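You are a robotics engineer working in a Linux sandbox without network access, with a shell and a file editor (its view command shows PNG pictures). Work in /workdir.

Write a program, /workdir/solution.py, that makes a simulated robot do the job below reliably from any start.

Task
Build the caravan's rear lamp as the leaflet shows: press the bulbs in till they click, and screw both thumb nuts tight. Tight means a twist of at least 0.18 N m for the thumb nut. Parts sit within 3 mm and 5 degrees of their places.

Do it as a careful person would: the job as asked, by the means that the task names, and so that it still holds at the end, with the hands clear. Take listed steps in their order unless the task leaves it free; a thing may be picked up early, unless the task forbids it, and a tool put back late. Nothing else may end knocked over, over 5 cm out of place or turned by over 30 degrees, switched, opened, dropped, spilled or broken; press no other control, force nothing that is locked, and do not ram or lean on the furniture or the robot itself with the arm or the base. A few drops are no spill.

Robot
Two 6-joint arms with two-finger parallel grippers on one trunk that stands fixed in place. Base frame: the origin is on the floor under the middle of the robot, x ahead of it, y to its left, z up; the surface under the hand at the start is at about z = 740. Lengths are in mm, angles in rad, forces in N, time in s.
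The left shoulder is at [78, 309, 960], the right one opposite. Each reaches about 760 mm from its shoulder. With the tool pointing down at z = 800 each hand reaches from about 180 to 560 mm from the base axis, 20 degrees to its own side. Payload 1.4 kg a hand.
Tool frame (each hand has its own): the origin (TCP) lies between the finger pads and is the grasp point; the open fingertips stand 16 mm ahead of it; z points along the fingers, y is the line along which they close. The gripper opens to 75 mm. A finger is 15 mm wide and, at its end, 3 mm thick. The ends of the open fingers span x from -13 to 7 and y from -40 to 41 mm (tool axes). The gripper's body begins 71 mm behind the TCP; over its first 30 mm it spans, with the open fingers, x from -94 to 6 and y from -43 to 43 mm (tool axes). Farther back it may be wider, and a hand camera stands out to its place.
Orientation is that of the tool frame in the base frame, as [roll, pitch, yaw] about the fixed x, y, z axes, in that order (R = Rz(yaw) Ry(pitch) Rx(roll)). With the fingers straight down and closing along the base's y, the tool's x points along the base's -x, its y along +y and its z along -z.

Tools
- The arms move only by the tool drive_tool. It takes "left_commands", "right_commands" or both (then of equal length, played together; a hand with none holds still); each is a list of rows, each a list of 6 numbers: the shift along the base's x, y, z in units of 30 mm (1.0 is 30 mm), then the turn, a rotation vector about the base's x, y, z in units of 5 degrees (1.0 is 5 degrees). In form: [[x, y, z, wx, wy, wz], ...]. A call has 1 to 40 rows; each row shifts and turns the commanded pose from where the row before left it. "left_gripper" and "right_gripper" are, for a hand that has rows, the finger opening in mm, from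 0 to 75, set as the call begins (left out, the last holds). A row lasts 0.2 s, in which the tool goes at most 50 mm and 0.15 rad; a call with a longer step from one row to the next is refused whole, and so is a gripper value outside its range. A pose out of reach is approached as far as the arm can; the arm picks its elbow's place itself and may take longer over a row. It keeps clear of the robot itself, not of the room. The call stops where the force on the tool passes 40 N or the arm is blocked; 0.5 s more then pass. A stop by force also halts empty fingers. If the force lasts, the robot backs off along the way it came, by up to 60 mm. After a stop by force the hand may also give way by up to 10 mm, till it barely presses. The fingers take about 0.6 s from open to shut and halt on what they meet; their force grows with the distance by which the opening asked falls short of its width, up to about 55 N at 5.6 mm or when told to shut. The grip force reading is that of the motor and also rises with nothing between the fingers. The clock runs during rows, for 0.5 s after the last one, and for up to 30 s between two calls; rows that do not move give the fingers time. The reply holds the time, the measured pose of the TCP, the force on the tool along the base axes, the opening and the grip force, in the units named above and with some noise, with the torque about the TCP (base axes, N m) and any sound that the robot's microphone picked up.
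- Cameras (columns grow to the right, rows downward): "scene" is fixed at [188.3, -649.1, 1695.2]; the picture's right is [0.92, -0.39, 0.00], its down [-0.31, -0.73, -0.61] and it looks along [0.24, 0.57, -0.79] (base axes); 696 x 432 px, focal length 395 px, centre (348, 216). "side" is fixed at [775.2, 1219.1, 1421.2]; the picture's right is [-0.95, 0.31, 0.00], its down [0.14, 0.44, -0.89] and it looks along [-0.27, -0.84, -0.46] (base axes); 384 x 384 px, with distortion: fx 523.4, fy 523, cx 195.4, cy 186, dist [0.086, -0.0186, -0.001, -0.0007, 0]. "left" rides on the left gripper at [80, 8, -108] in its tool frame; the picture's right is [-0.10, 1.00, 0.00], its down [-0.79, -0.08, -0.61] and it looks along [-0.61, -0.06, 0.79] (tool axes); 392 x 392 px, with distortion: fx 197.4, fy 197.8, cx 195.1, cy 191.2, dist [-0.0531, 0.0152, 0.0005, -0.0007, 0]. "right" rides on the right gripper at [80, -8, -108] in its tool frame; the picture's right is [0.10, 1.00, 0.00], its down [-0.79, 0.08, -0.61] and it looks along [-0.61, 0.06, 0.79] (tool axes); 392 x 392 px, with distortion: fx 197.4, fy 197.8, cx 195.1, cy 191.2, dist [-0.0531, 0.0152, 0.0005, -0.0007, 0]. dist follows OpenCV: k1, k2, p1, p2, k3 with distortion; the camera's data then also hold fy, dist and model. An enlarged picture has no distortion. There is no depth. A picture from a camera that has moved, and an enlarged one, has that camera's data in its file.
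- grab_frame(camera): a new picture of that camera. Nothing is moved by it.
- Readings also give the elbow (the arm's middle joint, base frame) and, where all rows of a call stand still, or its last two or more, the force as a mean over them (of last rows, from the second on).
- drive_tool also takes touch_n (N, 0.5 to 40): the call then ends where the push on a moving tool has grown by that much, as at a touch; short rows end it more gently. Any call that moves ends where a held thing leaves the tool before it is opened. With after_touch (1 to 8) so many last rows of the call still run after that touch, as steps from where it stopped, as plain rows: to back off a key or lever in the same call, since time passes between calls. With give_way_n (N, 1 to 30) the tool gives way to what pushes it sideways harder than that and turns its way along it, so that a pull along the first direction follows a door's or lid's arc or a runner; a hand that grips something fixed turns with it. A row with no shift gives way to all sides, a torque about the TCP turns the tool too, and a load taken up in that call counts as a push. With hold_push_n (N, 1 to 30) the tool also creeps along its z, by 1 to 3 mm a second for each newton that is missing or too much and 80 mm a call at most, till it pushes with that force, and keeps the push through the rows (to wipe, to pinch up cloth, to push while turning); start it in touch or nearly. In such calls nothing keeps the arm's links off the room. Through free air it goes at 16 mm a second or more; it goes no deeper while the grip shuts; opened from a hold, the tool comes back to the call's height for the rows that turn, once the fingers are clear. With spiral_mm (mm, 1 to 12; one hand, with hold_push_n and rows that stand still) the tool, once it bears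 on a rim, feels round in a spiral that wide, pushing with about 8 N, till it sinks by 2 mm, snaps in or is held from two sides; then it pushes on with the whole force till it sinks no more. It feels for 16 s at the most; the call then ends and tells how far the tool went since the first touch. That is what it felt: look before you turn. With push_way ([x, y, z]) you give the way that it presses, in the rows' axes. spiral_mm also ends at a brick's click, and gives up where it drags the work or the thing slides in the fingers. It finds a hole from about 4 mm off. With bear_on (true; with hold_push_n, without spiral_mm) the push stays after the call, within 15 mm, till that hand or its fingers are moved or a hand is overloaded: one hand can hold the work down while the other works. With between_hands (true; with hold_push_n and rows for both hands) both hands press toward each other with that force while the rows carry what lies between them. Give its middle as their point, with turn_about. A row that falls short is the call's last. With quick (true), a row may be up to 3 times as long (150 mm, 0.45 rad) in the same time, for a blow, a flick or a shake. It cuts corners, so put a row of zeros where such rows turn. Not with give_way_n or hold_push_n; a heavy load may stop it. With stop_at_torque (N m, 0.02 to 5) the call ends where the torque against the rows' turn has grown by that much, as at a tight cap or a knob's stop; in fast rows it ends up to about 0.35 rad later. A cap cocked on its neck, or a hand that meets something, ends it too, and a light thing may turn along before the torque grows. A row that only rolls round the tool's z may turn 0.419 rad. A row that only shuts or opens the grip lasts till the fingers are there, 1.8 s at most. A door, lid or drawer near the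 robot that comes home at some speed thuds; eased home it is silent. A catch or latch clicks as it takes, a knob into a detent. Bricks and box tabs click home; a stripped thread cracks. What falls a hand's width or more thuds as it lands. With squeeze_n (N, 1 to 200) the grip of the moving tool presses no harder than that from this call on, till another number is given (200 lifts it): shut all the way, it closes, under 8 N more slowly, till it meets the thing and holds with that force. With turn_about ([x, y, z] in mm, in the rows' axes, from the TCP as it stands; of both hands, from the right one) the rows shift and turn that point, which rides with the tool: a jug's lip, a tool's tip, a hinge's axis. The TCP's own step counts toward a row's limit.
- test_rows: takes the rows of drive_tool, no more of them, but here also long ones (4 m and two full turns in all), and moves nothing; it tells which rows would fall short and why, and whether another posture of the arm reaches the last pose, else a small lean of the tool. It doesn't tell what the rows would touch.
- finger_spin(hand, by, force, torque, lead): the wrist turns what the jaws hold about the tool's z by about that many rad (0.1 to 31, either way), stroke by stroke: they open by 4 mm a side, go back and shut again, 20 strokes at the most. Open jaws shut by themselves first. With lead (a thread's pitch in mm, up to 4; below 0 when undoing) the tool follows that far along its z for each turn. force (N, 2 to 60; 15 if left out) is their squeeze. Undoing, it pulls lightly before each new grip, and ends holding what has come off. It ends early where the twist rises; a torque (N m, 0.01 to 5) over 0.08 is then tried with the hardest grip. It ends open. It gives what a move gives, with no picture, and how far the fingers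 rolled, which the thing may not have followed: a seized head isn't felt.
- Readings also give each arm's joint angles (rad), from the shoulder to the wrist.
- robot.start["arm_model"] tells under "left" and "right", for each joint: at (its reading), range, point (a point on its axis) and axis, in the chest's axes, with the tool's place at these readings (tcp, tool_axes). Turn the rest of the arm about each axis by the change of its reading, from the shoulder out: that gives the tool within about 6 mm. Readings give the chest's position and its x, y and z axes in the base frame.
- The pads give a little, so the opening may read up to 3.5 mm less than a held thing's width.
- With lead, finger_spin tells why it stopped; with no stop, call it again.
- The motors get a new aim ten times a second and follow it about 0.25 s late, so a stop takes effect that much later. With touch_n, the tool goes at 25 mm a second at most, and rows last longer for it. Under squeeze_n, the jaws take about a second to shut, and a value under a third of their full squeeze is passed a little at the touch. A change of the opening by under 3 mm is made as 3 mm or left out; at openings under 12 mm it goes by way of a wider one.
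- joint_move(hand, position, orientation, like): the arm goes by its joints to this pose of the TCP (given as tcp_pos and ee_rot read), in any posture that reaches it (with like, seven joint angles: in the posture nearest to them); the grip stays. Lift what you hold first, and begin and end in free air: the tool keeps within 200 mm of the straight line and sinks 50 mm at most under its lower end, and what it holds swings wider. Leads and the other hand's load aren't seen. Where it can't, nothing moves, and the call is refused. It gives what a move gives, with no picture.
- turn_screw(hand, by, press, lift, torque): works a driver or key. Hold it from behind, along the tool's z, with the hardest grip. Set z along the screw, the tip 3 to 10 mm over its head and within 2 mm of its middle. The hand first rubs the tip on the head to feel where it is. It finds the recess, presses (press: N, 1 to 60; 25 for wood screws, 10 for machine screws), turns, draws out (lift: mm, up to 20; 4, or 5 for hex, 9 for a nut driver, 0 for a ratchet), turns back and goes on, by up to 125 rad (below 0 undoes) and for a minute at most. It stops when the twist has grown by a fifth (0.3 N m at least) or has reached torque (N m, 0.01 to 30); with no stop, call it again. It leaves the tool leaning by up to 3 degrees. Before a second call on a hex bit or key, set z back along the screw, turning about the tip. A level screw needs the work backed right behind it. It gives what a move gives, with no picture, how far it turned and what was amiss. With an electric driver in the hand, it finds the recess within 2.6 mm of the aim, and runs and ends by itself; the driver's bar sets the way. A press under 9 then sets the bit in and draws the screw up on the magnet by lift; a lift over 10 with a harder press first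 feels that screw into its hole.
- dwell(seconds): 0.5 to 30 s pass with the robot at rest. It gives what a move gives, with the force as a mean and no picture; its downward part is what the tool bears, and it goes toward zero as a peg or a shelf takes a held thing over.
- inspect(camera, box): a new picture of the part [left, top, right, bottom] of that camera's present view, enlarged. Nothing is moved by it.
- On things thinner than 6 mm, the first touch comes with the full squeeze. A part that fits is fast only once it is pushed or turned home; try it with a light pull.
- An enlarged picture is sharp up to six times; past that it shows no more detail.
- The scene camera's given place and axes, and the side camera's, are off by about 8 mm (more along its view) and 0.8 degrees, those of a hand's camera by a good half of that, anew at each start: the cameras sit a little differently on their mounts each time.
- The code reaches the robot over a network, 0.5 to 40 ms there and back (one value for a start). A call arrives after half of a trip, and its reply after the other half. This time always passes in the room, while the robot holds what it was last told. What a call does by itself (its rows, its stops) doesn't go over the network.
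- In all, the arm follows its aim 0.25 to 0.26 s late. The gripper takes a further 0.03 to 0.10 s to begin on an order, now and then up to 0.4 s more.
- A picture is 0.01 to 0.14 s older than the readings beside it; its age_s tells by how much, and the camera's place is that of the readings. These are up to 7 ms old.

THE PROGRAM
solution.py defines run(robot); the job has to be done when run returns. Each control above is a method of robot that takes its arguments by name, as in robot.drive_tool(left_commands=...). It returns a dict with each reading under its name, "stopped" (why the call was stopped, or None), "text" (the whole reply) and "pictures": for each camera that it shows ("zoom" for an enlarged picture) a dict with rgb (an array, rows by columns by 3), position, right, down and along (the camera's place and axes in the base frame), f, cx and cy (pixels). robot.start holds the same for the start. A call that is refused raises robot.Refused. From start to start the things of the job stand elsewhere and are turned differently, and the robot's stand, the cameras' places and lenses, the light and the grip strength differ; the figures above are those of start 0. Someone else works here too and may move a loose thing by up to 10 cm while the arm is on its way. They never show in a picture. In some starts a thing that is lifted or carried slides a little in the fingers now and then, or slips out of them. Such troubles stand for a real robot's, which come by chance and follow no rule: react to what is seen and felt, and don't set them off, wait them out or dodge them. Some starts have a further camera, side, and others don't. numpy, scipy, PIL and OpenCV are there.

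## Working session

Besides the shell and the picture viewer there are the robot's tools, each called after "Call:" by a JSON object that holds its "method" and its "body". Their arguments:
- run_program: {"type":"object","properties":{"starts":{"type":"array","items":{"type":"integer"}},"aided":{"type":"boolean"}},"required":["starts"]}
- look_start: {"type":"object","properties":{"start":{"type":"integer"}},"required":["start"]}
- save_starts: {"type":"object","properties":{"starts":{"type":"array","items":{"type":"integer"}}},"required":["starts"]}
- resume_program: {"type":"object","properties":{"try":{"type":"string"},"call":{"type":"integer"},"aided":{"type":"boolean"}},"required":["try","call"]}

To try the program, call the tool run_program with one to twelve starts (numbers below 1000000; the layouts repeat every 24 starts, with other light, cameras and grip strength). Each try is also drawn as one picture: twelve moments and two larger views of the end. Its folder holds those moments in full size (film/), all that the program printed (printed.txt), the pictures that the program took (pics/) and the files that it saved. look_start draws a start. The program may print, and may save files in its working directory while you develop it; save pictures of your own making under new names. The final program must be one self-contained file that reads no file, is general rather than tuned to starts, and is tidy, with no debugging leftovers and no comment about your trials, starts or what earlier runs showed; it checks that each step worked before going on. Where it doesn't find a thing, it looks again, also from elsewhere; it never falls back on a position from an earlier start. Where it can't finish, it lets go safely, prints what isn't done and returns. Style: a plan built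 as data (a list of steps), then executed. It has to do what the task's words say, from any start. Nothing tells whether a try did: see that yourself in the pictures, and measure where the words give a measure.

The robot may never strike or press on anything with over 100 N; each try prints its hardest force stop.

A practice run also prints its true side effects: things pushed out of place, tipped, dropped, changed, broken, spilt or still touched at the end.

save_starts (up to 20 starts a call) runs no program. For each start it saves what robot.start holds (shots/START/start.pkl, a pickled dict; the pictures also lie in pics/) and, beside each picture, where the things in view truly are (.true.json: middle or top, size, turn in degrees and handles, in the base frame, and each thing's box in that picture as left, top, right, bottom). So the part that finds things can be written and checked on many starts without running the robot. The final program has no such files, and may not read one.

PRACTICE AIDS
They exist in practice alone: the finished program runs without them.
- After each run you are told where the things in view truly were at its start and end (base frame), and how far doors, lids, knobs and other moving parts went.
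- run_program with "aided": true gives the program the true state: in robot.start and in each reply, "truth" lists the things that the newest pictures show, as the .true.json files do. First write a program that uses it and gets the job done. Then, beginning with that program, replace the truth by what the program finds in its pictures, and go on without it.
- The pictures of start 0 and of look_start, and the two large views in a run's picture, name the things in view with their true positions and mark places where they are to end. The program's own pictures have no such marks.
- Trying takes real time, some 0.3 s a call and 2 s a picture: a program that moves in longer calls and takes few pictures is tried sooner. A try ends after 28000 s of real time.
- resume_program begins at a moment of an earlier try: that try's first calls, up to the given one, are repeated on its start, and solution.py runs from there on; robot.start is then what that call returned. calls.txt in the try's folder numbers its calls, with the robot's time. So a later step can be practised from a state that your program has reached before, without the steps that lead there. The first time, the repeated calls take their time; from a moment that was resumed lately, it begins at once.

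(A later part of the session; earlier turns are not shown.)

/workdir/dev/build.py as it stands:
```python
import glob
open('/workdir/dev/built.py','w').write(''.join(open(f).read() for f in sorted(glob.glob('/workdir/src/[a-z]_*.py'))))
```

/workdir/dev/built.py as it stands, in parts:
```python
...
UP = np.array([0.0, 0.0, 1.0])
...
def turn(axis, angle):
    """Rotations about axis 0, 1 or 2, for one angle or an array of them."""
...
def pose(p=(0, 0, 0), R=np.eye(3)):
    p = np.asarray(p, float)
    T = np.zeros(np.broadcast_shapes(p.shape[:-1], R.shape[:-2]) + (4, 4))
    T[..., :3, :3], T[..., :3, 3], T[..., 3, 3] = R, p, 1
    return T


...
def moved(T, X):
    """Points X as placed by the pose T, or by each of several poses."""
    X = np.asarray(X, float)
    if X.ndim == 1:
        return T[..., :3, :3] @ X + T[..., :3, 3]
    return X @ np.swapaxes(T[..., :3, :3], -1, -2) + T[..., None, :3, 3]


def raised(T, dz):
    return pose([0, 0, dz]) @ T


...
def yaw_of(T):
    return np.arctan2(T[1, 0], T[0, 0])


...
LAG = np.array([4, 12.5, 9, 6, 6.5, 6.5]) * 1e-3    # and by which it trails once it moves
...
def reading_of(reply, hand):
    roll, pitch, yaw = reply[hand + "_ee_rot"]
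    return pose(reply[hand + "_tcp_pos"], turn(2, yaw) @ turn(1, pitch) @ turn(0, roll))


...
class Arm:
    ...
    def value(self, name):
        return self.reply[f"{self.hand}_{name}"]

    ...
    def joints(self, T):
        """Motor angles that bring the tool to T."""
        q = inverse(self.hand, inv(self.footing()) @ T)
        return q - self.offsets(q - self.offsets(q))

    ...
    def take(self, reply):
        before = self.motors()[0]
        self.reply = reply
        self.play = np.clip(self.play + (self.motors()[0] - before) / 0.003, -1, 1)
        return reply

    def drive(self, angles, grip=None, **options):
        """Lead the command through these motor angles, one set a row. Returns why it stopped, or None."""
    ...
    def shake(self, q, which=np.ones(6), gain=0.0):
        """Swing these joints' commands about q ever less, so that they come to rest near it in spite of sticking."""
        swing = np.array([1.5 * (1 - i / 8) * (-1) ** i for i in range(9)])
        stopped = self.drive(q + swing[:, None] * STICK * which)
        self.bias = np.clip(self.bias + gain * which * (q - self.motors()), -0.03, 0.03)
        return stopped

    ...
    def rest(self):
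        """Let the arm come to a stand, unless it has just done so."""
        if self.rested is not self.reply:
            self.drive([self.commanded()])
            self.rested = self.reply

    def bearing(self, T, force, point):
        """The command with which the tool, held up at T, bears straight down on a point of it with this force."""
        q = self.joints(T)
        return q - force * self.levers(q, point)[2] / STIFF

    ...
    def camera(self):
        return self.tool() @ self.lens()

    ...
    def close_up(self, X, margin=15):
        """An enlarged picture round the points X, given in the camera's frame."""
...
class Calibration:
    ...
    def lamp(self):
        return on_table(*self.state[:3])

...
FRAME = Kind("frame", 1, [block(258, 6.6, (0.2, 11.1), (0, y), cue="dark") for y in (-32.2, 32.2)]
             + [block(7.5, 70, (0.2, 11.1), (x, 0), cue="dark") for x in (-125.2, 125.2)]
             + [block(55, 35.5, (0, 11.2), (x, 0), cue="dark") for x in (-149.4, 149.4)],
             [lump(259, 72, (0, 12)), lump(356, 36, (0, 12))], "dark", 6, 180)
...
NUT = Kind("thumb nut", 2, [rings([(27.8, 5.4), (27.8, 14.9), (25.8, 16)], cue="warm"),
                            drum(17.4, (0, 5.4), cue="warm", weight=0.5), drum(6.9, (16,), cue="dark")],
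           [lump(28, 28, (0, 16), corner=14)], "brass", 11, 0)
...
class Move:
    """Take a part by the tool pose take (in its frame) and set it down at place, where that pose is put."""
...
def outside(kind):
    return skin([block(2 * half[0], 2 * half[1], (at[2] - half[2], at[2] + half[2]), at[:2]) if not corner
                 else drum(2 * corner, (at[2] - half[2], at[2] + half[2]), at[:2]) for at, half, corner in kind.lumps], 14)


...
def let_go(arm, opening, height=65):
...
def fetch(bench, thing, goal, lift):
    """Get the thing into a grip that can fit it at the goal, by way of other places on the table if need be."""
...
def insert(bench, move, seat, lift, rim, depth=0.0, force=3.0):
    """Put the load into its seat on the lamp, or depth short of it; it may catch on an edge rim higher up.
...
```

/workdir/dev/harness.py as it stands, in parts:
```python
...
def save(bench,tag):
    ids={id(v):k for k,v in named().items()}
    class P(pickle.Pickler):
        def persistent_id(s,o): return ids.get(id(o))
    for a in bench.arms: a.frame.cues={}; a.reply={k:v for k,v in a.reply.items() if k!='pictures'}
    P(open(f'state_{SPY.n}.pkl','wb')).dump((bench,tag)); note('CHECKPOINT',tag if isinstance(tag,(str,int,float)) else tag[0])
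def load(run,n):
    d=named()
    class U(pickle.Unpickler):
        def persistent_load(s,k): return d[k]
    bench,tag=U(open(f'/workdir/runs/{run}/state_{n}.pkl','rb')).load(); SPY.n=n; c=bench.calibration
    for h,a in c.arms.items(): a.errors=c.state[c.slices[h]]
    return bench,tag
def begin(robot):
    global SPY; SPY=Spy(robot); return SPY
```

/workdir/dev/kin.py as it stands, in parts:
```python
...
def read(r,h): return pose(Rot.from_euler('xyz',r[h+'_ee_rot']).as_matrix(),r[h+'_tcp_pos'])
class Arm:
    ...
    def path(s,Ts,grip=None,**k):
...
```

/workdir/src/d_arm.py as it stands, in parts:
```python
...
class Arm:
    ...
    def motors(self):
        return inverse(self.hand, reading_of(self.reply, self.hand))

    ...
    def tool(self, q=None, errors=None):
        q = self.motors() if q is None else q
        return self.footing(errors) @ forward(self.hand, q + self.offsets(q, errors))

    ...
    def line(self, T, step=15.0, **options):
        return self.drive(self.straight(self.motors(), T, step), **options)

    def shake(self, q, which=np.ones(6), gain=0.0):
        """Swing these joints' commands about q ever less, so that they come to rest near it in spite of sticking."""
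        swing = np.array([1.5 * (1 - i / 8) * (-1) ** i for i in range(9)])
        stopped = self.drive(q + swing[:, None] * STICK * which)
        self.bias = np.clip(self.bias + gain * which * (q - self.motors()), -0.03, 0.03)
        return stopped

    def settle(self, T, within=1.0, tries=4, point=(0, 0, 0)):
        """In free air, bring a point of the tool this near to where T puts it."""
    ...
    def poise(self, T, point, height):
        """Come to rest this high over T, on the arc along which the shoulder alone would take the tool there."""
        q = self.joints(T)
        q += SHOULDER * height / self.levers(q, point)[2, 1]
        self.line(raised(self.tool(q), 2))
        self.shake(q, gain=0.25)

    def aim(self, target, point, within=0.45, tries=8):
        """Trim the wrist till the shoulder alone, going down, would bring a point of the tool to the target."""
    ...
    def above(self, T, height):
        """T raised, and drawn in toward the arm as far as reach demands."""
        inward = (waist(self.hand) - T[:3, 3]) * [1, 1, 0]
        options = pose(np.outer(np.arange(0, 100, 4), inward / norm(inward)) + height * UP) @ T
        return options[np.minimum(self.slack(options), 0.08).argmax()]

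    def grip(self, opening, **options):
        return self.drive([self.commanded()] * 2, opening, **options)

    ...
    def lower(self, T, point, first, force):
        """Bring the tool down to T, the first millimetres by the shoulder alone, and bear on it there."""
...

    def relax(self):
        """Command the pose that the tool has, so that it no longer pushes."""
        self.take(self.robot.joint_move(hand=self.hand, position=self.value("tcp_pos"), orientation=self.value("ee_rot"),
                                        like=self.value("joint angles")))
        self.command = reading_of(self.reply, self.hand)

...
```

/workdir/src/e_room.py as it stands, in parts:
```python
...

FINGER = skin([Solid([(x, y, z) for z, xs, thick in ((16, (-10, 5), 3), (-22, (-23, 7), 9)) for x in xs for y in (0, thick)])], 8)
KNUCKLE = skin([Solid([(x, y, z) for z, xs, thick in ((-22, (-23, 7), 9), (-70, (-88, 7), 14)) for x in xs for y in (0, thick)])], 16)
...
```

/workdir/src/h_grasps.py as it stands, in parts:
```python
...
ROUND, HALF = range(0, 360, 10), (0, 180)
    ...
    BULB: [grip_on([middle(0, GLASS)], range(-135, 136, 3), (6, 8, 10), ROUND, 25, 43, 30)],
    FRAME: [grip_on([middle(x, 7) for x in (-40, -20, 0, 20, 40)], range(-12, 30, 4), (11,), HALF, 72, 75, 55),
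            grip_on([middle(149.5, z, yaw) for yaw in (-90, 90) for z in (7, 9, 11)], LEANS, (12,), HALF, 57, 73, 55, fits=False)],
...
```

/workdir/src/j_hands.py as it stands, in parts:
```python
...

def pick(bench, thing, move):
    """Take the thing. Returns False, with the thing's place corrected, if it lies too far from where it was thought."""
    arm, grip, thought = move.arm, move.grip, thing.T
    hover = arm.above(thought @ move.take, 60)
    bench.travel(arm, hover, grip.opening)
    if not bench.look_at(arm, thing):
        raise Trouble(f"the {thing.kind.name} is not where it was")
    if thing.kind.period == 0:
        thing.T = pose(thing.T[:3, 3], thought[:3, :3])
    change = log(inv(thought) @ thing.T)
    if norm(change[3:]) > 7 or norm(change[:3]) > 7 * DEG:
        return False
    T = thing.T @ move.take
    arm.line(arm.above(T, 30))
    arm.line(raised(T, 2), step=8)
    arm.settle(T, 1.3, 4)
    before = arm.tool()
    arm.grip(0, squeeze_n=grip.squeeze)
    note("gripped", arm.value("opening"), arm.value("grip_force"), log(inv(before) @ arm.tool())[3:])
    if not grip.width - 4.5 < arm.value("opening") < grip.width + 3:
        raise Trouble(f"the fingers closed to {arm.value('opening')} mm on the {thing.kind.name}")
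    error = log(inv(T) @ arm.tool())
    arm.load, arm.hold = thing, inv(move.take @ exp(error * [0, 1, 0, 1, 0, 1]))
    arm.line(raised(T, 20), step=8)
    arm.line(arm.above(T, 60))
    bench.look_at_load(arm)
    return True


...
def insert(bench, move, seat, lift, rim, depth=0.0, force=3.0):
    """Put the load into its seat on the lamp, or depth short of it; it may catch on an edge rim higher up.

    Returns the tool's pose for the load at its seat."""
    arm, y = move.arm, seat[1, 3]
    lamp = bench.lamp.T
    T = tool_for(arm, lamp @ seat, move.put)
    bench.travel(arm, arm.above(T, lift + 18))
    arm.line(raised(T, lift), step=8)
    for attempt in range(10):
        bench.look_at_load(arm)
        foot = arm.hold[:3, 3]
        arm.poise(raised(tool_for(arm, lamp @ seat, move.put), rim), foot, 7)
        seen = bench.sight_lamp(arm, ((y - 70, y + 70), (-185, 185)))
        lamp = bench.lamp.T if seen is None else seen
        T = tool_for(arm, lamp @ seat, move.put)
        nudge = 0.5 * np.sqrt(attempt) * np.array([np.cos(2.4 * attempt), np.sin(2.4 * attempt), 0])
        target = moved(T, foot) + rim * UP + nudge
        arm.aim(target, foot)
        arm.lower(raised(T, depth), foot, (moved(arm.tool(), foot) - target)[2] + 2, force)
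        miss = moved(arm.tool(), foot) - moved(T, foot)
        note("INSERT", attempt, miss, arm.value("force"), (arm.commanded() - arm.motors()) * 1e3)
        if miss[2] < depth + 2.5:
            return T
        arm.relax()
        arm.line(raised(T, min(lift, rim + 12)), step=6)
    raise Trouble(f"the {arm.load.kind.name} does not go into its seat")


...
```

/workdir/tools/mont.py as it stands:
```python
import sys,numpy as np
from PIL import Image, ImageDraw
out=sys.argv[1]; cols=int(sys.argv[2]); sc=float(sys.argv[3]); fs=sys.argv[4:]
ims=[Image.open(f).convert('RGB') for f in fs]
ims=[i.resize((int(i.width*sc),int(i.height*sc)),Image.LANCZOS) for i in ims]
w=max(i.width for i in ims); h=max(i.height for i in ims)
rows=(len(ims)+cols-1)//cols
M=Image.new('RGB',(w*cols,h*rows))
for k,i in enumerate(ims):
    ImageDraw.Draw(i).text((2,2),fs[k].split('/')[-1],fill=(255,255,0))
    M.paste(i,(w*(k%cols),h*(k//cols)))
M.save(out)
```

```bash
cd /workdir && grep -v -E ' (aim|settle|travel|lamp|gripped) ' runs/018_start0/log.txt | cut -c1-150
```

```text
#269 0s move bulb [ 365.2 -288.   747.4] 1.30 right True [495.8  96.3 765. ] 18.00 63.00
#272 392s look bulb 0.55 85 [-1.7  0.5 -0. ]
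#281 406s load bulb 0.48 67 [-0.2 -0.1  0.3] [-0.3  0.2  0. ]
#284 414s load bulb 0.21 69 [-0.4  0.3  0.4] [-0.2  0.6 -0.2]
#293 427s INSERT 0 [-1.1 -0.6  1.8] [1.4, 1.9, 2.1] [  0.   28.9   8.9  38.8 -16.4   4.5]
#294 428s push 6 [-1.6  0.1 -0.1] [-0.6, -0.5, 5.8] None
#295 429s push 9 [-1.8  0.5 -1.3] [0.2, -0.7, 8.1] None
#296 430s push 12 [-2.   0.2 -2.5] [-0.9, -1.3, 11.7] None
#297 431s push 15 [-2.7  0.9 -5.2] [-2.9, -1.5, 14.5] snap
#297 431s ['stopped', 'text', 'time_s', 'chest position', 'chest axes', 'heard', 'pictures']
#301 435s CHECKPOINT 93.00
#301 435s move bulb [ 473.6 -268.3  747.4] 2.07 right False [ 269.5 -310.5  747.4] 3.00 3.00
#304 442s look bulb 0.55 87 [-2.   0.5  0. ]
#314 458s load bulb 0.46 68 [-0.1  0.2  0.2] [-0.2  0.3 -0.7]
#316 461s load bulb 0.41 67 [ 0.1 -0.5 -0.2] [-0.3 -0.3 -0.2]
#318 465s set down [-2.9  0.1 -0.5]
#322 469s move bulb [ 265.8 -310.6  747.4] 1.30 right True [495.8  34.1 765. ] 18.00 63.00
#325 472s look bulb 0.56 84 [-0.8  2.  -0. ]
#333 484s load bulb 0.55 70 [-0.1 -1.   0. ] [-0.7  0.1 -0.6]
#336 490s load bulb 0.20 71 [ 0.2 -0.1 -0.2] [-0.2 -0.3 -0. ]
#343 499s INSERT 0 [ 0.2 -1.3  2.2] [3.1, 1.5, 2.4] [  2.3  22.9  13.   33.5 -18.   -6.3]
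#344 500s push 6 [-0.5  0.1  0.4] [-0.5, -0.2, 5.0] None
#345 501s push 9 [-0.8  0.6 -1. ] [0.2, 0.1, 8.6] None
#346 502s push 12 [-1.3  0.2 -1.8] [-0.2, -0.9, 10.6] None
#347 502s push 15 [-2.5 -0.1 -3.7] [-3.0, -2.2, 14.6] None
#348 504s push 18 [-3.   0.3 -4.3] [-2.7, -1.5, 17.9] None
#348 504s ['stopped', 'text', 'time_s', 'chest position', 'chest axes', 'pictures']
#352 508s CHECKPOINT 31.00
#352 508s move bulb [ 531.  -535.   747.4] 1.84 right False [ 376.8 -341.5  747.4] 11.61 6.00
#355 515s look bulb 0.56 87 [-0.5 -0.   0. ]
#365 532s load bulb 0.40 69 [ 0.2  0.3 -0.2] [ 1.  -0.5  0.5]
#367 535s load bulb 0.42 69 [-0.1 -0.4 -0.1] [-0.8  0.4 -0.8]
#369 538s set down [-5.3  0.8 -1.4]
#373 543s move bulb [ 369.8 -340.2  747.4] 1.30 right True [495.8 -27.9 765. ] 18.00 63.00
#376 546s look bulb 0.60 85 [ 5.7 -5.7 -0. ]
#376 546s move bulb [ 375.6 -345.9  747.4] 1.30 right True [495.8 -27.9 765. ] 18.00 63.00
#379 549s look bulb 0.58 84 [-0.  -0.4 -0. ]
#387 561s load bulb 0.55 69 [ 0.  -0.4 -0.2] [-0.1  0.  -0.2]
#390 568s load bulb 0.25 69 [-0.5  0.2  0.4] [-0.1  0.7 -0.4]
#404 593s INSERT 0 [-0.4 -1.   3.1] [1.1, -0.7, 1.0] [ 5.8 26.9 -5.1 51.   2.3 -5.5]
#405 594s push 6 [-1.  -0.6  0.1] [1.0, -0.2, 6.0] None
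#406 594s push 9 [-1.2 -0.5 -1.1] [-0.5, -0.1, 7.8] None
#407 595s push 12 [-1.3 -0.4 -1.9] [-0.6, -0.6, 12.0] None
#408 596s push 15 [-2.4  0.2 -4.9] [-0.8, 0.0, 14.1] snap
#408 596s ['stopped', 'text', 'time_s', 'chest position', 'chest axes', 'heard', 'pictures']
#412 601s CHECKPOINT -31.00
#412 601s move bulb [ 672.8 -413.2  747.4] 1.64 right False [ 369.2 -404.2  747.4] 45.00 45.00
#415 606s look bulb 0.86 68 [-0.8  1.  -0. ]
#425 623s load bulb 0.54 36 [-0.  -0.2 -0. ] [-0.6  0.1 -0.4]
#427 628s load bulb 0.70 36 [-0.  -0.1  0. ] [-0.1 -0.  -0.3]
#429 632s set down [-3.7  0.8  0.5]
#433 636s move bulb [ 365.2 -403.2  747.4] 1.30 right True [495.8 -89.8 765. ] 18.00 63.00
#437 648s look bulb 0.59 85 [-2.   1.2 -0. ]
#437 648s move bulb [ 363.2 -402.1  747.4] 1.29 right True [495.8 -89.8 765. ] 18.00 63.00
#440 652s look bulb 0.54 84 [ 0.5 -0.4 -0. ]
#449 666s load bulb 0.48 69 [ 0.3  0.4 -0.4] [ 0.1 -0.1  0.5]
#453 678s load bulb 0.12 68 [-0.  -0.1  0. ] [0.1 0.1 0.1]
#465 698s INSERT 0 [-0.6  3.2 11.7] [-2.1, -1.8, 6.9] [ 1.  40.9 14.8 36.  21.7 -0. ]
#468 700s load bulb 0.14 68 [ 0.  -0.1 -0. ] [ 0.1 -0.1  0.2]
#476 711s INSERT 1 [-1.2 -0.3  3.5] [-0.2, 1.1, 1.5] [-0.9 24.5  5.2 28.2 17.5 -3.3]
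#477 712s push 6 [-1.5  0.3  0.5] [1.5, -1.0, 5.0] None
#478 713s push 9 [-1.9  0.1 -1. ] [-2.3, -0.5, 9.5] None
#479 714s push 12 [-2.3 -0.3 -1.8] [-1.6, -0.5, 12.0] None
#480 715s push 15 [-2.7 -0.8 -4.8] [-2.3, -0.9, 14.1] snap
#480 715s ['stopped', 'text', 'time_s', 'chest position', 'chest axes', 'heard', 'pictures']
#484 720s CHECKPOINT -93.00
#484 720s move orange lens [ 373.6 -139.6  740. ] 2.46 left True [495.8  96.3 760. ] 16.00 16.00
#488 732s look orange lens 0.82 166 [-0.1  0.1 -0.1]
#496 743s load orange lens 0.80 149 [-0.3  0.4 -0.2] [-0.5  0.1  0.4]
#496 743s CHECKPOINT held
#499 748s load orange lens 0.81 150 [-0.2  0.3 -0.1] [-0.1 -0.   0.1]
#513 771s INSERT 0 [-0.5  0.9 -0.7] [-0.9, -1.0, 3.7] [ 3.7 35.4  5.1  6.1 12.6 -0.1]
#517 776s CHECKPOINT 93.00
#517 776s move red lens [347.8 256.  740. ] 2.52 left True [495.8  34.3 760. ] 12.00 12.00
#520 781s look red lens 0.89 165 [ 0.9  0.7 -0. ]
#528 792s load red lens 0.89 145 [-0.5  0.3 -0.1] [ 0.3 -0.1  0.2]
#528 792s CHECKPOINT held
#531 798s load red lens 0.86 146 [-0.1  0.1 -0. ] [-0.1  0.   0.1]
#538 808s INSERT 0 [ 0.1  0.2 -0.8] [4.8, -3.2, 6.1] [-1.  34.9  7.2  3.7 -1.6 -6.3]
#542 812s CHECKPOINT 31.00
#542 812s move white lens [459.7 272.7 740. ] 2.39 left True [495.8 -27.7 760. ] 24.00 24.00
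#545 817s look white lens 0.84 165 [ 0.5 -0.8  0. ]
#552 826s load white lens 0.55 165 [ 0.  -0.1 -0.2] [ 0.3  0.2 -0.4]
#552 826s CHECKPOINT held
#555 832s load white lens 0.62 156 [-0.2  0.9  0.1] [ 0.  -0.   0.2]
#562 842s INSERT 0 [ 0.1  0.1 -1.3] [5.5, -3.1, 6.4] [ 1.5 30.  19.   3.5  0.5 -0.4]
#566 846s CHECKPOINT -31.00
#566 846s move red lens [ 663.3 -307.3  740. ] 2.02 right True [495.8 -89.7 760. ] 52.00 52.00
#570 857s look red lens 0.90 190 [5.8 2.5 0.1]
#579 871s load red lens 0.91 164 [ 0.6  0.8 -0.7] [-0.6 -0.1 -0.9]
#579 871s CHECKPOINT held
#582 879s load red lens 0.77 162 [-0.2 -3.9 -0.1] [-0.6  0.2 -0.2]
#596 895s INSERT 0 [0.3 2.7 0.6] [-0.6, 0.2, 5.0] [-11.6  31.1  24.3  -0.6   4.6  -9.5]
#600 899s CHECKPOINT -93.00
```

```bash
cd /workdir
cat > solution.py <<'EOF'
import sys,pickle; sys.path.insert(0,'/workdir/dev')
import harness as H
from built import *
def run(robot):
    note=H.note; spy=H.begin(robot); bench,_=H.load('018_start0',600)
    seat=pose([0,0,24],turn(2,np.pi/2)); thing=[t for t in bench.things if t.kind is FRAME][0]
    m=fetch(bench,thing,bench.lamp.T@seat,64); arm=m.arm; H.save(bench,('held',m.put,m.arm.hand))
    T=insert(bench,m,seat,64,54,0)
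    let_go(arm,75); thing.T=bench.lamp.T@seat; thing.fitted=True; H.save(bench,'frame')
    seat=pose([0,160,36]); thing=min([t for t in bench.things if t.kind is NUT],key=lambda t:t.T[0,3])
    m=fetch(bench,thing,bench.lamp.T@seat,30); arm=m.arm; H.save(bench,('held',m.put,m.arm.hand))
EOF
```

```text
(no output)
```

Call:
{"method": "resume_program", "body": {"try": "018_start0", "call": 600}}

```text
start 0: the program crashed; ended at 951 s after 29 calls; force stops 0; side effects: lmp frame is still touched; picture: runs/019_start0/film.png
truly, at the start (base frame, mm): lamp reflector middle [647.0, 442.0, 751.0], turned -9.0 degrees; orange lens middle [373.0, -143.0, 769.0], turned -35.0 degrees; lamp reflector middle [538.0, 494.0, 751.0], turned -49.0 degrees; red lens middle [347.0, 253.0, 769.0], turned 174.0 degrees; lamp reflector middle [433.0, -240.0, 751.0], turned 173.0 degrees; white lens middle [459.0, 268.0, 769.0], turned 157.0 degrees; lamp reflector middle [569.0, -275.0, 751.0], turned -87.0 degrees; red lens middle [660.0, -311.0, 769.0], turned -58.0 degrees; lens frame middle [669.0, -37.0, 746.0], turned -94.0 degrees; light bulb middle [655.0, -399.0, 751.0], turned -30.0 degrees; light bulb middle [547.0, -526.0, 751.0], turned -63.0 degrees; light bulb middle [492.0, -278.0, 751.0], turned -134.0 degrees; light bulb middle [379.0, -306.0, 751.0], turned -179.0 degrees; thumb nut middle [581.0, 305.0, 748.0], turned -55.0 degrees; thumb nut middle [687.0, 302.0, 748.0], turned 67.0 degrees; bulb holder middle [540.0, -405.0, 748.0], turned -90.0 degrees
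truly, at the end (base frame, mm): lamp reflector middle [494.0, 31.0, 776.0], turned -109.0 degrees; orange lens middle [495.0, 93.0, 789.0], turned -90.0 degrees; lamp reflector middle [494.0, 93.0, 776.0], turned -62.0 degrees; red lens middle [495.0, 31.0, 789.0], turned 90.0 degrees; lamp reflector middle [495.0, -30.0, 776.0], turned -96.0 degrees; white lens middle [495.0, -31.0, 789.0], turned 90.0 degrees; lamp reflector middle [496.0, -93.0, 776.0], turned 78.0 degrees; red lens middle [495.0, -93.0, 789.0], turned 90.0 degrees; lens frame middle [336.0, -16.0, 746.0], turned -67.0 degrees; light bulb middle [495.0, -31.0, 788.0], turned -103.0 degrees; thumb nut middle [581.0, 305.0, 748.0], turned -55.0 degrees; thumb nut middle [687.0, 302.0, 748.0], turned 67.0 degrees
Traceback (most recent call last):
  File "solution.py", line 7, in run
    m=fetch(bench,thing,bench.lamp.T@seat,64); arm=m.arm; H.save(bench,('held',m.put,m.arm.hand))
  File "/workdir/dev/built.py", line 1264, in fetch
    if pick(bench, thing, move):
       ~~~~^^^^^^^^^^^^^^^^^^^^
  File "/workdir/dev/built.py", line 1217, in pick
    raise Trouble(f"the fingers closed to {arm.value('opening')} mm on the {thing.kind.name}")
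built.Trouble: the fingers closed to 0.0 mm on the frame
```

```bash
cd /workdir && grep -v -E ' (aim|settle) ' runs/019_start0/log.txt | cut -c1-150
```

```text
#600 0s move frame [669.1 -33.6 740. ] 2.45 right False [308.3 -23.9 740. ] 32.00 32.00
#600 0s travel 2 32.08 27
#603 907s look frame 0.95 311 [ 0.2 -2.1  0.4]
#608 916s gripped 55.10 55.00 [ 0.1 -0.1 -0.2]
#611 918s load frame 0.93 264 [ 0.4 -0.1  0.2] [-0.4 -0.2 -0.2]
#611 918s travel 4 31.38 27
#613 922s load frame 0.82 265 [-0.1  0.1 -0. ] [ 0.1 -0.  -0.1]
#615 926s set down [ 1.5  1.1 -0.5]
#619 931s move frame [310.7 -23.1 740. ] 1.66 right True [495.9   3.4 764. ] 4.00 4.00
#619 931s travel 1 40.00 27
#622 938s look frame 0.96 290 [-0.8  0.3  1.3]
#629 951s gripped 0.00 42.90 [1.7 3.2 0.4]
```

```bash
cd /workdir && tail -7 runs/019_start0/log.txt; python tools/mont.py /tmp/a.png 2 1 runs/019_start0/o/0622_look.png runs/019_start0/film/11*.png; python -c "
from PIL import Image; print(Image.open('/tmp/a.png').size)"
```

```text
#619 931s travel 1 40.00 27
#622 938s look frame 0.96 290 [-0.8  0.3  1.3]
#625 942s settle 0 [1.4 3.2 8.8]
#626 945s settle 1 [1.3 3.2 9.1]
#627 947s settle 2 [1.5 3.  8.7]
#628 950s settle 3 [1.6 2.9 8.6]
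#629 951s gripped 0.00 42.90 [1.7 3.2 0.4]
(1280, 400)
```

View /tmp/a.png

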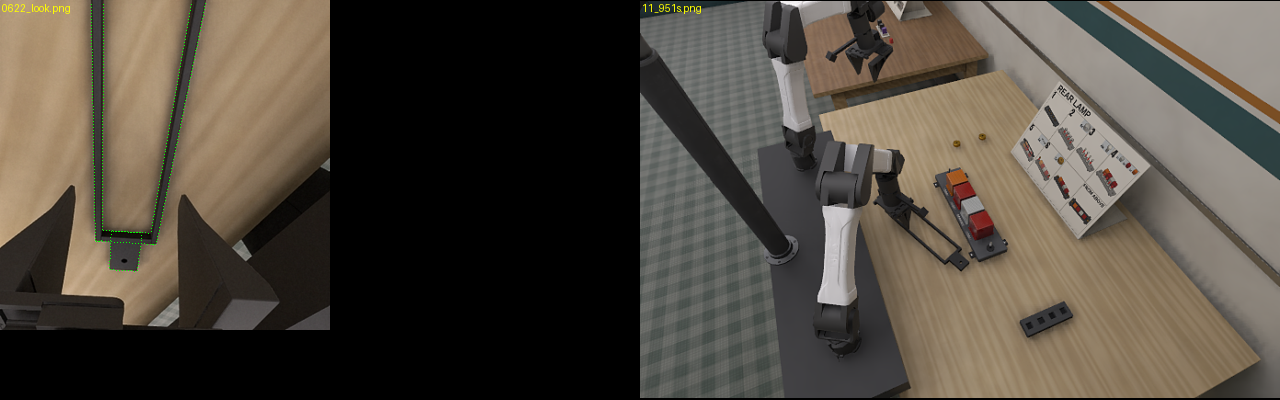

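```bash
cd /workdir && python - <<'EOF'
p='src/d_arm.py'; s=open(p).read()
s=s.replace("self.bias = np.clip(self.bias + gain * which * (q - self.motors()), -0.03, 0.03)","self.bias = np.clip(self.bias + gain * which * np.clip(q - self.motors(), -0.008, 0.008), -0.012, 0.012)")
s=s.replace('''    def relax(self):''','''    def land(self, T, point, rim, force, attempt=0):
        """From the poised pose, pass an edge rim above T on target; later attempts try round about it.

        Returns how far the point of the tool stays from its place."""
        target = moved(T, point) + rim * UP + 0.5 * np.sqrt(attempt) * turn(2, 2.4 * attempt)[0]
        self.aim(target, point)
        self.lower(T, point, (moved(self.tool(), point) - target)[2] + 2, force)
        return moved(self.tool(), point) - moved(T, point)

    def relax(self):''')
open(p,'w').write(s)
p='src/j_hands.py'; s=open(p).read()
s=s.replace('''    arm.line(raised(T, 2), step=8)
    arm.settle(T, 1.3, 4)
    before = arm.tool()
''','''    if not reach_round(arm, T, snug=grip.opening - grip.width < 6):
        arm.relax()
        arm.line(arm.above(T, 40), step=8)
        return False
    before = arm.tool()
''')
s=s.replace('''def pick(bench''','''def reach_round(arm, T, snug):
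    """Bring the open fingers down round a part. Returns whether they got there."""
    if snug:
        arm.poise(raised(T, 10), FINGERTIPS, 7)
        arm.land(T, FINGERTIPS, 10, 0)
    else:
        arm.line(raised(T, 2), step=8)
        arm.settle(T, 1.3, 4)
    miss = moved(arm.tool(), FINGERTIPS) - moved(T, FINGERTIPS)
    note("reached", miss)
    return miss[2] < 4 and norm(miss) < 6


def pick(bench''')
s=s.replace('''        nudge = 0.5 * np.sqrt(attempt) * np.array([np.cos(2.4 * attempt), np.sin(2.4 * attempt), 0])
        target = moved(T, foot) + rim * UP + nudge
        arm.aim(target, foot)
        arm.lower(raised(T, depth), foot, (moved(arm.tool(), foot) - target)[2] + 2, force)
        miss = moved(arm.tool(), foot) - moved(T, foot)
''','''        miss = arm.land(raised(T, depth), foot, rim - depth, force, attempt)
''').replace("if miss[2] < depth + 2.5:","if miss[2] < 2.5:")
open(p,'w').write(s)
p='src/e_room.py'; s=open(p).read()
s=s.replace("FINGER = skin","FINGERTIPS = np.array([-2.5, 0, 16])\nFINGER = skin"); open(p,'w').write(s)
p='src/h_grasps.py'; s=open(p).read()
s=s.replace("(11,), HALF, 72, 75, 55)","(11,), HALF, 71.5, 75, 55)"); open(p,'w').write(s)
EOF
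python dev/build.py
```

```text
(no output)
```

Call:
{"method": "resume_program", "body": {"try": "018_start0", "call": 600}}

```text
start 0: the program ran to its end; ended at 1018 s after 67 calls; force stops 0; side effects: lmp nut1 is still touched; picture: runs/020_start0/film.png
truly, at the start (base frame, mm): lamp reflector middle [647.0, 442.0, 751.0], turned -9.0 degrees; orange lens middle [373.0, -143.0, 769.0], turned -35.0 degrees; lamp reflector middle [538.0, 494.0, 751.0], turned -49.0 degrees; red lens middle [347.0, 253.0, 769.0], turned 174.0 degrees; lamp reflector middle [433.0, -240.0, 751.0], turned 173.0 degrees; white lens middle [459.0, 268.0, 769.0], turned 157.0 degrees; lamp reflector middle [569.0, -275.0, 751.0], turned -87.0 degrees; red lens middle [660.0, -311.0, 769.0], turned -58.0 degrees; lens frame middle [669.0, -37.0, 746.0], turned -94.0 degrees; light bulb middle [655.0, -399.0, 751.0], turned -30.0 degrees; light bulb middle [547.0, -526.0, 751.0], turned -63.0 degrees; light bulb middle [492.0, -278.0, 751.0], turned -134.0 degrees; light bulb middle [379.0, -306.0, 751.0], turned -179.0 degrees; thumb nut middle [581.0, 305.0, 748.0], turned -55.0 degrees; thumb nut middle [687.0, 302.0, 748.0], turned 67.0 degrees; bulb holder middle [540.0, -405.0, 748.0], turned -90.0 degrees
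truly, at the end (base frame, mm): orange lens middle [494.0, 93.0, 789.0], turned -90.0 degrees; red lens middle [495.0, 31.0, 789.0], turned 90.0 degrees; white lens middle [495.0, -31.0, 789.0], turned 90.0 degrees; red lens middle [495.0, -92.0, 789.0], turned 90.0 degrees; lens frame middle [494.0, 0.0, 770.0], turned 90.0 degrees; thumb nut middle [581.0, 305.0, 806.0], turned -55.0 degrees; thumb nut middle [687.0, 302.0, 748.0], turned 67.0 degrees; bulb holder middle [540.0, -405.0, 748.0], turned -90.0 degrees; rear lamp leaflet middle [852.0, -16.0, 873.0], turned -89.0 degrees
```

```bash
cd /workdir && grep -v -E ' (aim|settle|travel) ' runs/020_start0/log.txt | cut -c1-150
```

```text
#600 0s move frame [669.1 -33.6 740. ] 2.45 right False [308.3 -23.9 740. ] 32.00 32.00
#603 906s look frame 0.95 312 [ 0.4 -2.3  0.3]
#609 918s reached [1.3 0.7 0. ]
#610 920s gripped 55.10 54.60 [ 0.   0.1 -0. ]
#613 923s load frame 0.93 267 [ 0.4 -0.3 -0.1] [-0.4 -0.2 -0.3]
#615 927s load frame 0.82 268 [-0.1  0.1 -0. ] [-0. -0.  0.]
#617 931s set down [ 1.3 -0.4 -0.8]
#621 935s move frame [310.3 -24.5 740. ] 1.66 right True [495.9   3.4 764. ] 4.00 4.00
#624 942s look frame 0.96 291 [-0.4  0.6  1.3]
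#629 951s reached [0.2 0.8 0.4]
#630 952s gripped 71.20 54.80 [-0.1  0.1 -0. ]
#633 955s load frame 0.98 210 [-0.2  0.   0. ] [ 0.2 -0.  -1.1]
#633 955s CHECKPOINT held
#637 969s load frame 0.95 211 [-0.1  0.  -0. ] [ 0.1 -0.  -0.1]
#642 973s lamp right 0.64 156 [-0.5  0.3 -0.4]
#651 990s INSERT 0 [0.5 0.1 1. ] [-3.1, -1.2, 3.5] [  2.3  39.  -10.9  15.6  29.    5.2]
#655 994s CHECKPOINT frame
#655 994s move thumb nut [582.6 309.8 740. ] 2.21 left True [495.9 163.3 776. ] 0.00 0.00
#659 1006s look thumb nut 0.99 69 [ 0.  -1.   0.1]
#663 1014s reached [0.2 0.5 1.4]
#664 1016s gripped 26.70 27.60 [-0.1 -1.   2.5]
#667 1018s load thumb nut 0.75 48 [0.  0.7 0. ] [-0.1 -0.1 -0. ]
#667 1018s CHECKPOINT held
```

```bash
cd /workdir
cat > solution.py <<'EOF'
import sys,pickle; sys.path.insert(0,'/workdir/dev')
import harness as H
from built import *
def run(robot):
    note=H.note; spy=H.begin(robot); bench,(_,put,hand)=H.load('020_start0',667); arm=bench.arms[1]
    seat=pose([0,160,36]); m=Move(0,arm,None,None,put,None)
    T=insert(bench,m,seat,30,14,12); foot=arm.hold[:3,3]; H.save(bench,('on',T))
    def st(tag): note(tag,moved(arm.tool(),foot)-moved(T,foot),arm.value('force'),arm.value('ft_torque'),arm.value('opening'),arm.motors().round(2).tolist(),[l for l in arm.reply['text'].split('\n') if not l.startswith(('left_','right_','chest','time'))])
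    st('on'); arm.relax(); st('relaxed')
    for by in (3,6.28,12.5):
        arm.take(spy.finger_spin(hand='left',by=by,force=15,lead=1.0,torque=0.2)); st('spun')
        arm.command=reading_of(arm.reply,'left')
    arm.relax(); arm.line(raised(T,50),grip=50); arm.rest(); Image=H.Image
    Image.fromarray(arm.close_up(moved(inv(arm.camera())@bench.lamp.T@seat,outside(NUT)),25).rgb).save('nut.png')
EOF
```

```text
(no output)
```

Call:
{"method": "resume_program", "body": {"try": "020_start0", "call": 667}}

```text
start 0: the program ran to its end; ended at 1126 s after 20 calls; force stops 0; side effects: none; picture: runs/021_start0/film.png
truly, at the start (base frame, mm): lamp reflector middle [647.0, 442.0, 751.0], turned -9.0 degrees; orange lens middle [373.0, -143.0, 769.0], turned -35.0 degrees; lamp reflector middle [538.0, 494.0, 751.0], turned -49.0 degrees; red lens middle [347.0, 253.0, 769.0], turned 174.0 degrees; lamp reflector middle [433.0, -240.0, 751.0], turned 173.0 degrees; white lens middle [459.0, 268.0, 769.0], turned 157.0 degrees; lamp reflector middle [569.0, -275.0, 751.0], turned -87.0 degrees; red lens middle [660.0, -311.0, 769.0], turned -58.0 degrees; lens frame middle [669.0, -37.0, 746.0], turned -94.0 degrees; light bulb middle [655.0, -399.0, 751.0], turned -30.0 degrees; light bulb middle [547.0, -526.0, 751.0], turned -63.0 degrees; light bulb middle [492.0, -278.0, 751.0], turned -134.0 degrees; light bulb middle [379.0, -306.0, 751.0], turned -179.0 degrees; thumb nut middle [581.0, 305.0, 748.0], turned -55.0 degrees; thumb nut middle [687.0, 302.0, 748.0], turned 67.0 degrees; bulb holder middle [540.0, -405.0, 748.0], turned -90.0 degrees
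truly, at the end (base frame, mm): orange lens middle [495.0, 93.0, 789.0], turned -90.0 degrees; red lens middle [495.0, 31.0, 789.0], turned 90.0 degrees; white lens middle [495.0, -31.0, 789.0], turned 90.0 degrees; red lens middle [495.0, -92.0, 789.0], turned 90.0 degrees; lens frame middle [495.0, 0.0, 770.0], turned 90.0 degrees; thumb nut middle [495.0, 160.0, 790.0], turned -76.0 degrees; thumb nut middle [687.0, 302.0, 748.0], turned 67.0 degrees; bulb holder middle [540.0, -405.0, 748.0], turned -90.0 degrees; rear lamp leaflet middle [852.0, -16.0, 873.0], turned -89.0 degrees
```

```bash
cd /workdir && grep -v -E ' (aim|settle|travel) ' runs/021_start0/log.txt | cut -c1-450
```

```text
#670 1021s load thumb nut 0.41 48 [0.  0.8 0. ] [0.2 0.  0.3]
#675 1025s lamp left 0.87 286 [ 0.2  0.5 -0.2]
#679 1034s INSERT 0 [-0.5 -1.4  0.3] [-4.7, 1.3, 1.3] [ 2.7 14.1  8.  -1.8 12.2  3.6]
#679 1034s CHECKPOINT on
#679 1034s on [-0.5 -1.4 12.3] [-4.7, 1.3, 1.3] [-0.03, -0.06, 0.0] 26.70 [-0.38, 0.9, 1.21, 1.02, 0.04, 1.11] ["left joints allow a turn about the tool's z of: [0.873, -3.316]"]
#680 1035s relaxed [-0.3 -1.3 12.7] [-1.1, 0.1, 0.1] [0.01, 0.01, 0.02] 26.70 [-0.38, 0.9, 1.21, 1.01, 0.03, 1.11] []
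#681 1062s STOPPED the arm has no room for the strokes
#681 1062s spun [-0.3 -1.4  7.7] [1.3, -1.1, 0.2] [0.02, 0.06, 0.11] 27.20 [-0.38, 0.76, 1.49, 0.87, 0.02, 2.02] ['fingers rolled: 0.576', 'strokes: 4', 'stopped: the arm has no room for the strokes']
#682 1098s STOPPED the arm has no room for the strokes
#682 1098s spun [ 4.4  2.2 11.4] [2.3, -0.9, 1.0] [-0.04, 0.08, 0.06] 27.40 [-0.38, 0.77, 1.47, 0.87, 0.0, 1.95] ['fingers rolled: 0.052', 'strokes: 3', 'stopped: the arm has no room for the strokes']
#683 1122s STOPPED the arm has no room for the strokes
#683 1122s spun [2.3 0.3 2.6] [2.6, 0.0, 0.1] [-0.07, 0.04, 0.15] 27.50 [-0.38, 0.75, 1.54, 0.81, 0.01, 2.02] ['fingers rolled: 0.052', 'strokes: 3', 'stopped: the arm has no room for the strokes']
```

```bash
cd /workdir && cat > solution.py <<'EOF'
import sys,pickle; sys.path.insert(0,'/workdir/dev')
import harness as H
from built import *
def run(robot):
    note=H.note; spy=H.begin(robot); bench,(_,T)=H.load('021_start0',679); arm=bench.arms[1]; foot=arm.hold[:3,3]
    S=pose(moved(T,foot))
    def st(tag): note(tag,moved(arm.tool(),foot)-moved(T,foot),arm.value('force'),'tz',arm.value('ft_torque')[2],arm.value('opening'),round(arm.motors()[5],3),round(np.degrees(yaw_of(arm.tool())),1),arm.reply.get('heard'),bool(arm.reply['stopped']))
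    arm.lower(T,foot,0,3); st('lowered'); arm.relax(); st('relaxed'); h=(moved(arm.tool(),foot)-moved(T,foot))[2]
    P=lambda a,h: raised(S@pose(R=turn(2,-a))@inv(S)@T,h)
    def arc(a,b,h,force,step=0.13,**k):
        q=np.array([arm.joints(P(x,h)) for x in np.linspace(a,b,int(abs(b-a)/step)+2)])
        rows=q[1:]+LAG*np.tanh(np.diff(q,axis=0)/step/0.02)+[arm.bearing(arm.tool(x),force,foot)-x for x in q[1:]]
        return arm.drive(rows,**k)
    a=0; hi=0.6; lo=-2.7
    for k in range(22):
        if k: arm.grip(0,squeeze_n=12)
        stopped=arc(a,hi,h-0.3,2,stop_at_torque=0.1); st(f'stroke {k}')
        a=-yaw_of(inv(S)@arm.tool()@inv(T)@S); arm.relax()
        if k==0: h=(moved(arm.tool(),foot)-moved(T,foot))[2]
        else: h=max(h-0.5,0)
        if stopped: break
        arm.grip(44); arc(a,lo,h,0); a=lo; arm.shake(arm.joints(P(a,h)),gain=0.25)
    H.save(bench,('tight',T))
    arm.grip(44); arm.line(P(-1,0)); arm.settle(P(-1,0)); arm.grip(0,squeeze_n=55); arm.relax(); a=-1
    for i in range(28):
        arc(a,a+0.02,0,0); a+=0.02; st(f'wind {a:.2f}')
    arm.relax(); arm.grip(44); arm.line(raised(arm.tool(),50))
EOF
```

```text
(no output)
```

Call:
{"method": "resume_program", "body": {"try": "021_start0", "call": 679}}

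```text
start 0: the program ran to its end; ended at 1126 s after 55 calls; force stops 0; side effects: none; picture: runs/022_start0/film.png
truly, at the start (base frame, mm): lamp reflector middle [647.0, 442.0, 751.0], turned -9.0 degrees; orange lens middle [373.0, -143.0, 769.0], turned -35.0 degrees; lamp reflector middle [538.0, 494.0, 751.0], turned -49.0 degrees; red lens middle [347.0, 253.0, 769.0], turned 174.0 degrees; lamp reflector middle [433.0, -240.0, 751.0], turned 173.0 degrees; white lens middle [459.0, 268.0, 769.0], turned 157.0 degrees; lamp reflector middle [569.0, -275.0, 751.0], turned -87.0 degrees; red lens middle [660.0, -311.0, 769.0], turned -58.0 degrees; lens frame middle [669.0, -37.0, 746.0], turned -94.0 degrees; light bulb middle [655.0, -399.0, 751.0], turned -30.0 degrees; light bulb middle [547.0, -526.0, 751.0], turned -63.0 degrees; light bulb middle [492.0, -278.0, 751.0], turned -134.0 degrees; light bulb middle [379.0, -306.0, 751.0], turned -179.0 degrees; thumb nut middle [581.0, 305.0, 748.0], turned -55.0 degrees; thumb nut middle [687.0, 302.0, 748.0], turned 67.0 degrees; bulb holder middle [540.0, -405.0, 748.0], turned -90.0 degrees
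truly, at the end (base frame, mm): orange lens middle [495.0, 93.0, 789.0], turned -90.0 degrees; red lens middle [495.0, 31.0, 789.0], turned 90.0 degrees; white lens middle [495.0, -31.0, 789.0], turned 90.0 degrees; red lens middle [495.0, -92.0, 789.0], turned 90.0 degrees; lens frame middle [495.0, 0.0, 770.0], turned 90.0 degrees; thumb nut middle [495.0, 160.0, 789.0], turned -114.0 degrees; thumb nut middle [687.0, 302.0, 748.0], turned 67.0 degrees; bulb holder middle [540.0, -405.0, 748.0], turned -90.0 degrees; rear lamp leaflet middle [852.0, -16.0, 873.0], turned -89.0 degrees
```

```bash
cd /workdir && grep -v -E ' (aim|settle|travel) ' runs/022_start0/log.txt | cut -c1-130 | sed 's/None False//'
```

```text
#680 1037s lowered [-0.3 -0.1  3.4] [-4.8, 1.6, 4.5] tz 0.00 26.70 1.11 90.00 
#681 1038s relaxed [ 0.2 -0.8  4.7] [4.3, -1.7, 0.8] tz -0.02 26.70 1.11 90.00 
#682 1040s stroke 0 [ 0.2 -0.   4.5] [3.0, -0.6, 2.6] tz 0.11 26.70 1.70 56.40 
#688 1062s stroke 1 [0.8 1.4 4.9] [5.6, -2.3, 1.7] tz 0.07 26.90 1.71 56.00 
#694 1085s STOPPED stopped in row 26 (left hand): the torque grew by the amount asked; the commanded pose is now the measured one
#694 1085s stroke 2 [0.3 0.8 2.6] [-0.8, 0.6, -0.5] tz -0.08 27.40 1.65 59.30 None True
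#695 1086s CHECKPOINT tight
#704 1102s wind -0.98 [-1.4  0.3  3.5] [-0.6, 0.9, 3.9] tz 0.09 26.50 0.18 146.70 
#705 1103s wind -0.96 [-1.4  0.1  3.7] [3.0, 0.2, 3.5] tz 0.07 26.50 0.20 145.60 
#706 1104s wind -0.94 [-1.4  0.1  3.8] [3.2, -0.8, 3.7] tz 0.06 26.50 0.21 144.50 
#707 1105s wind -0.92 [-1.5  0.1  3.8] [-0.5, 0.4, 1.4] tz 0.07 26.50 0.23 143.50 
#708 1105s wind -0.90 [-1.4  0.1  3.8] [3.1, -0.8, 3.1] tz 0.05 26.50 0.25 142.10 
#709 1106s wind -0.88 [-1.4  0.2  3.8] [2.1, 0.4, 3.6] tz 0.05 26.50 0.27 141.10 
#710 1107s wind -0.86 [-1.4  0.2  3.7] [1.3, -0.8, 2.1] tz 0.10 26.50 0.29 139.70 
#711 1108s wind -0.84 [-1.3  0.3  3.8] [2.9, -0.6, 2.8] tz 0.09 26.50 0.31 138.60 
#712 1108s wind -0.82 [-1.3  0.4  3.8] [2.9, -0.2, 3.1] tz 0.03 26.50 0.32 137.60 
#713 1109s wind -0.80 [-1.3  0.3  3.8] [2.4, -1.0, 4.0] tz 0.04 26.50 0.34 136.50 
#714 1110s wind -0.78 [-1.4  0.4  3.6] [-1.7, 1.0, 2.6] tz 0.06 26.50 0.36 135.10 
#715 1110s wind -0.76 [-1.2  0.3  3.8] [3.6, -0.5, 3.1] tz 0.04 26.50 0.38 134.00 
#716 1111s wind -0.74 [-1.4  0.3  3.7] [2.0, -0.6, 2.8] tz 0.07 26.50 0.40 133.00 
#717 1112s wind -0.72 [-1.4  0.4  3.7] [2.5, -1.4, 2.4] tz 0.06 26.50 0.41 132.10 
#718 1113s wind -0.70 [-1.5  0.3  3.7] [2.6, -1.9, 2.9] tz 0.05 26.50 0.43 130.80 
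#719 1114s wind -0.68 [-1.4  0.3  3.7] [2.8, 0.1, 3.9] tz 0.07 26.50 0.45 129.80 
#720 1114s wind -0.66 [-1.5  0.4  3.7] [-0.4, 0.5, 1.7] tz 0.05 26.50 0.47 128.40 
#721 1115s wind -0.64 [-1.3  0.6  3.7] [2.9, -2.5, 4.0] tz 0.07 26.50 0.49 127.40 
#722 1116s wind -0.62 [-1.2  0.5  3.7] [2.1, 0.1, 2.3] tz 0.04 26.50 0.51 126.40 
#723 1116s wind -0.60 [-1.2  0.6  3.7] [2.2, -1.0, 2.6] tz 0.05 26.50 0.53 125.10 
#724 1117s wind -0.58 [-1.3  0.7  3.7] [2.2, -0.6, 2.8] tz 0.02 26.50 0.54 124.10 
#725 1118s wind -0.56 [-1.   1.1  3.8] [-0.7, -0.5, 3.9] tz 0.04 26.50 0.57 122.70 
#726 1119s wind -0.54 [-1.3  0.4  4.1] [2.3, -1.5, 2.4] tz 0.06 26.50 0.58 121.70 
#727 1120s wind -0.52 [-1.   0.9  3.9] [0.4, -0.2, 3.2] tz 0.09 26.50 0.61 120.40 
#728 1120s wind -0.50 [-1.1  0.7  3.9] [2.3, -0.8, 3.7] tz 0.07 26.50 0.62 119.40 
#729 1121s wind -0.48 [-1.1  0.6  3.8] [0.1, -0.4, 2.2] tz 0.08 26.50 0.65 117.90 
#730 1122s wind -0.46 [-1.   0.4  3.9] [2.5, -0.1, 3.4] tz 0.05 26.50 0.66 116.90 
#731 1122s wind -0.44 [-1.   0.4  3.9] [2.8, -2.2, 3.4] tz 0.04 26.50 0.68 115.90 
```

```bash
cd /workdir && python - <<'EOF'
s=open('solution.py').read()
s=s.replace("H.load('021_start0',679)","H.load('022_start0',695)")
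s=s.replace("    arm.lower(T,foot,0,3); st('lowered'); arm.relax(); st('relaxed'); h=(moved(arm.tool(),foot)-moved(T,foot))[2]\n","    h=4.0\n")
a=s.index("    a=0; hi"); b=s.index("    H.save(")
s=s[:a]+'''    a=0.5; hi=0.6; lo=-2.7; rolled=0
    for k in range(18):
        arm.grip(44); arc(a,lo,h,0,step=0.3,quick=True); a=lo; st('back')
        arm.grip(0,squeeze_n=12)
        stopped=arc(a,hi,h-0.3,1.5,stop_at_torque=0.12); 
        b=-yaw_of(inv(S)@arm.tool()@inv(T)@S); rolled+=b-a; st(f'stroke {k} {rolled/6.28:.2f}'); arm.relax()
        h=max(h-(b-a)/6.28,0)
        if stopped and b-a<0.8: break
        a=b
'''+s[b:]
s=s.replace("for i in range(28):\n        arc(a,a+0.02,0,0); a+=0.02;","for i in range(22):\n        arc(a,a+0.025,0,0); a+=0.025;")
open('solution.py','w').write(s)
EOF
```

```text
(no output)
```

Call:
{"method": "resume_program", "body": {"try": "022_start0", "call": 695}}

```text
start 0: the program ran to its end; ended at 1362 s after 118 calls; force stops 0; side effects: none; picture: runs/023_start0/film.png
truly, at the start (base frame, mm): lamp reflector middle [647.0, 442.0, 751.0], turned -9.0 degrees; orange lens middle [373.0, -143.0, 769.0], turned -35.0 degrees; lamp reflector middle [538.0, 494.0, 751.0], turned -49.0 degrees; red lens middle [347.0, 253.0, 769.0], turned 174.0 degrees; lamp reflector middle [433.0, -240.0, 751.0], turned 173.0 degrees; white lens middle [459.0, 268.0, 769.0], turned 157.0 degrees; lamp reflector middle [569.0, -275.0, 751.0], turned -87.0 degrees; red lens middle [660.0, -311.0, 769.0], turned -58.0 degrees; lens frame middle [669.0, -37.0, 746.0], turned -94.0 degrees; light bulb middle [655.0, -399.0, 751.0], turned -30.0 degrees; light bulb middle [547.0, -526.0, 751.0], turned -63.0 degrees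; light bulb middle [492.0, -278.0, 751.0], turned -134.0 degrees; light bulb middle [379.0, -306.0, 751.0], turned -179.0 degrees; thumb nut middle [581.0, 305.0, 748.0], turned -55.0 degrees; thumb nut middle [687.0, 302.0, 748.0], turned 67.0 degrees; bulb holder middle [540.0, -405.0, 748.0], turned -90.0 degrees
truly, at the end (base frame, mm): orange lens middle [495.0, 93.0, 789.0], turned -90.0 degrees; red lens middle [495.0, 31.0, 789.0], turned 90.0 degrees; white lens middle [495.0, -31.0, 789.0], turned 90.0 degrees; red lens middle [495.0, -92.0, 789.0], turned 90.0 degrees; lens frame middle [495.0, 0.0, 770.0], turned 90.0 degrees; thumb nut middle [495.0, 160.0, 784.0], turned -70.0 degrees; thumb nut middle [687.0, 302.0, 748.0], turned 67.0 degrees; bulb holder middle [540.0, -405.0, 748.0], turned -90.0 degrees; rear lamp leaflet middle [852.0, -16.0, 873.0], turned -89.0 degrees
```

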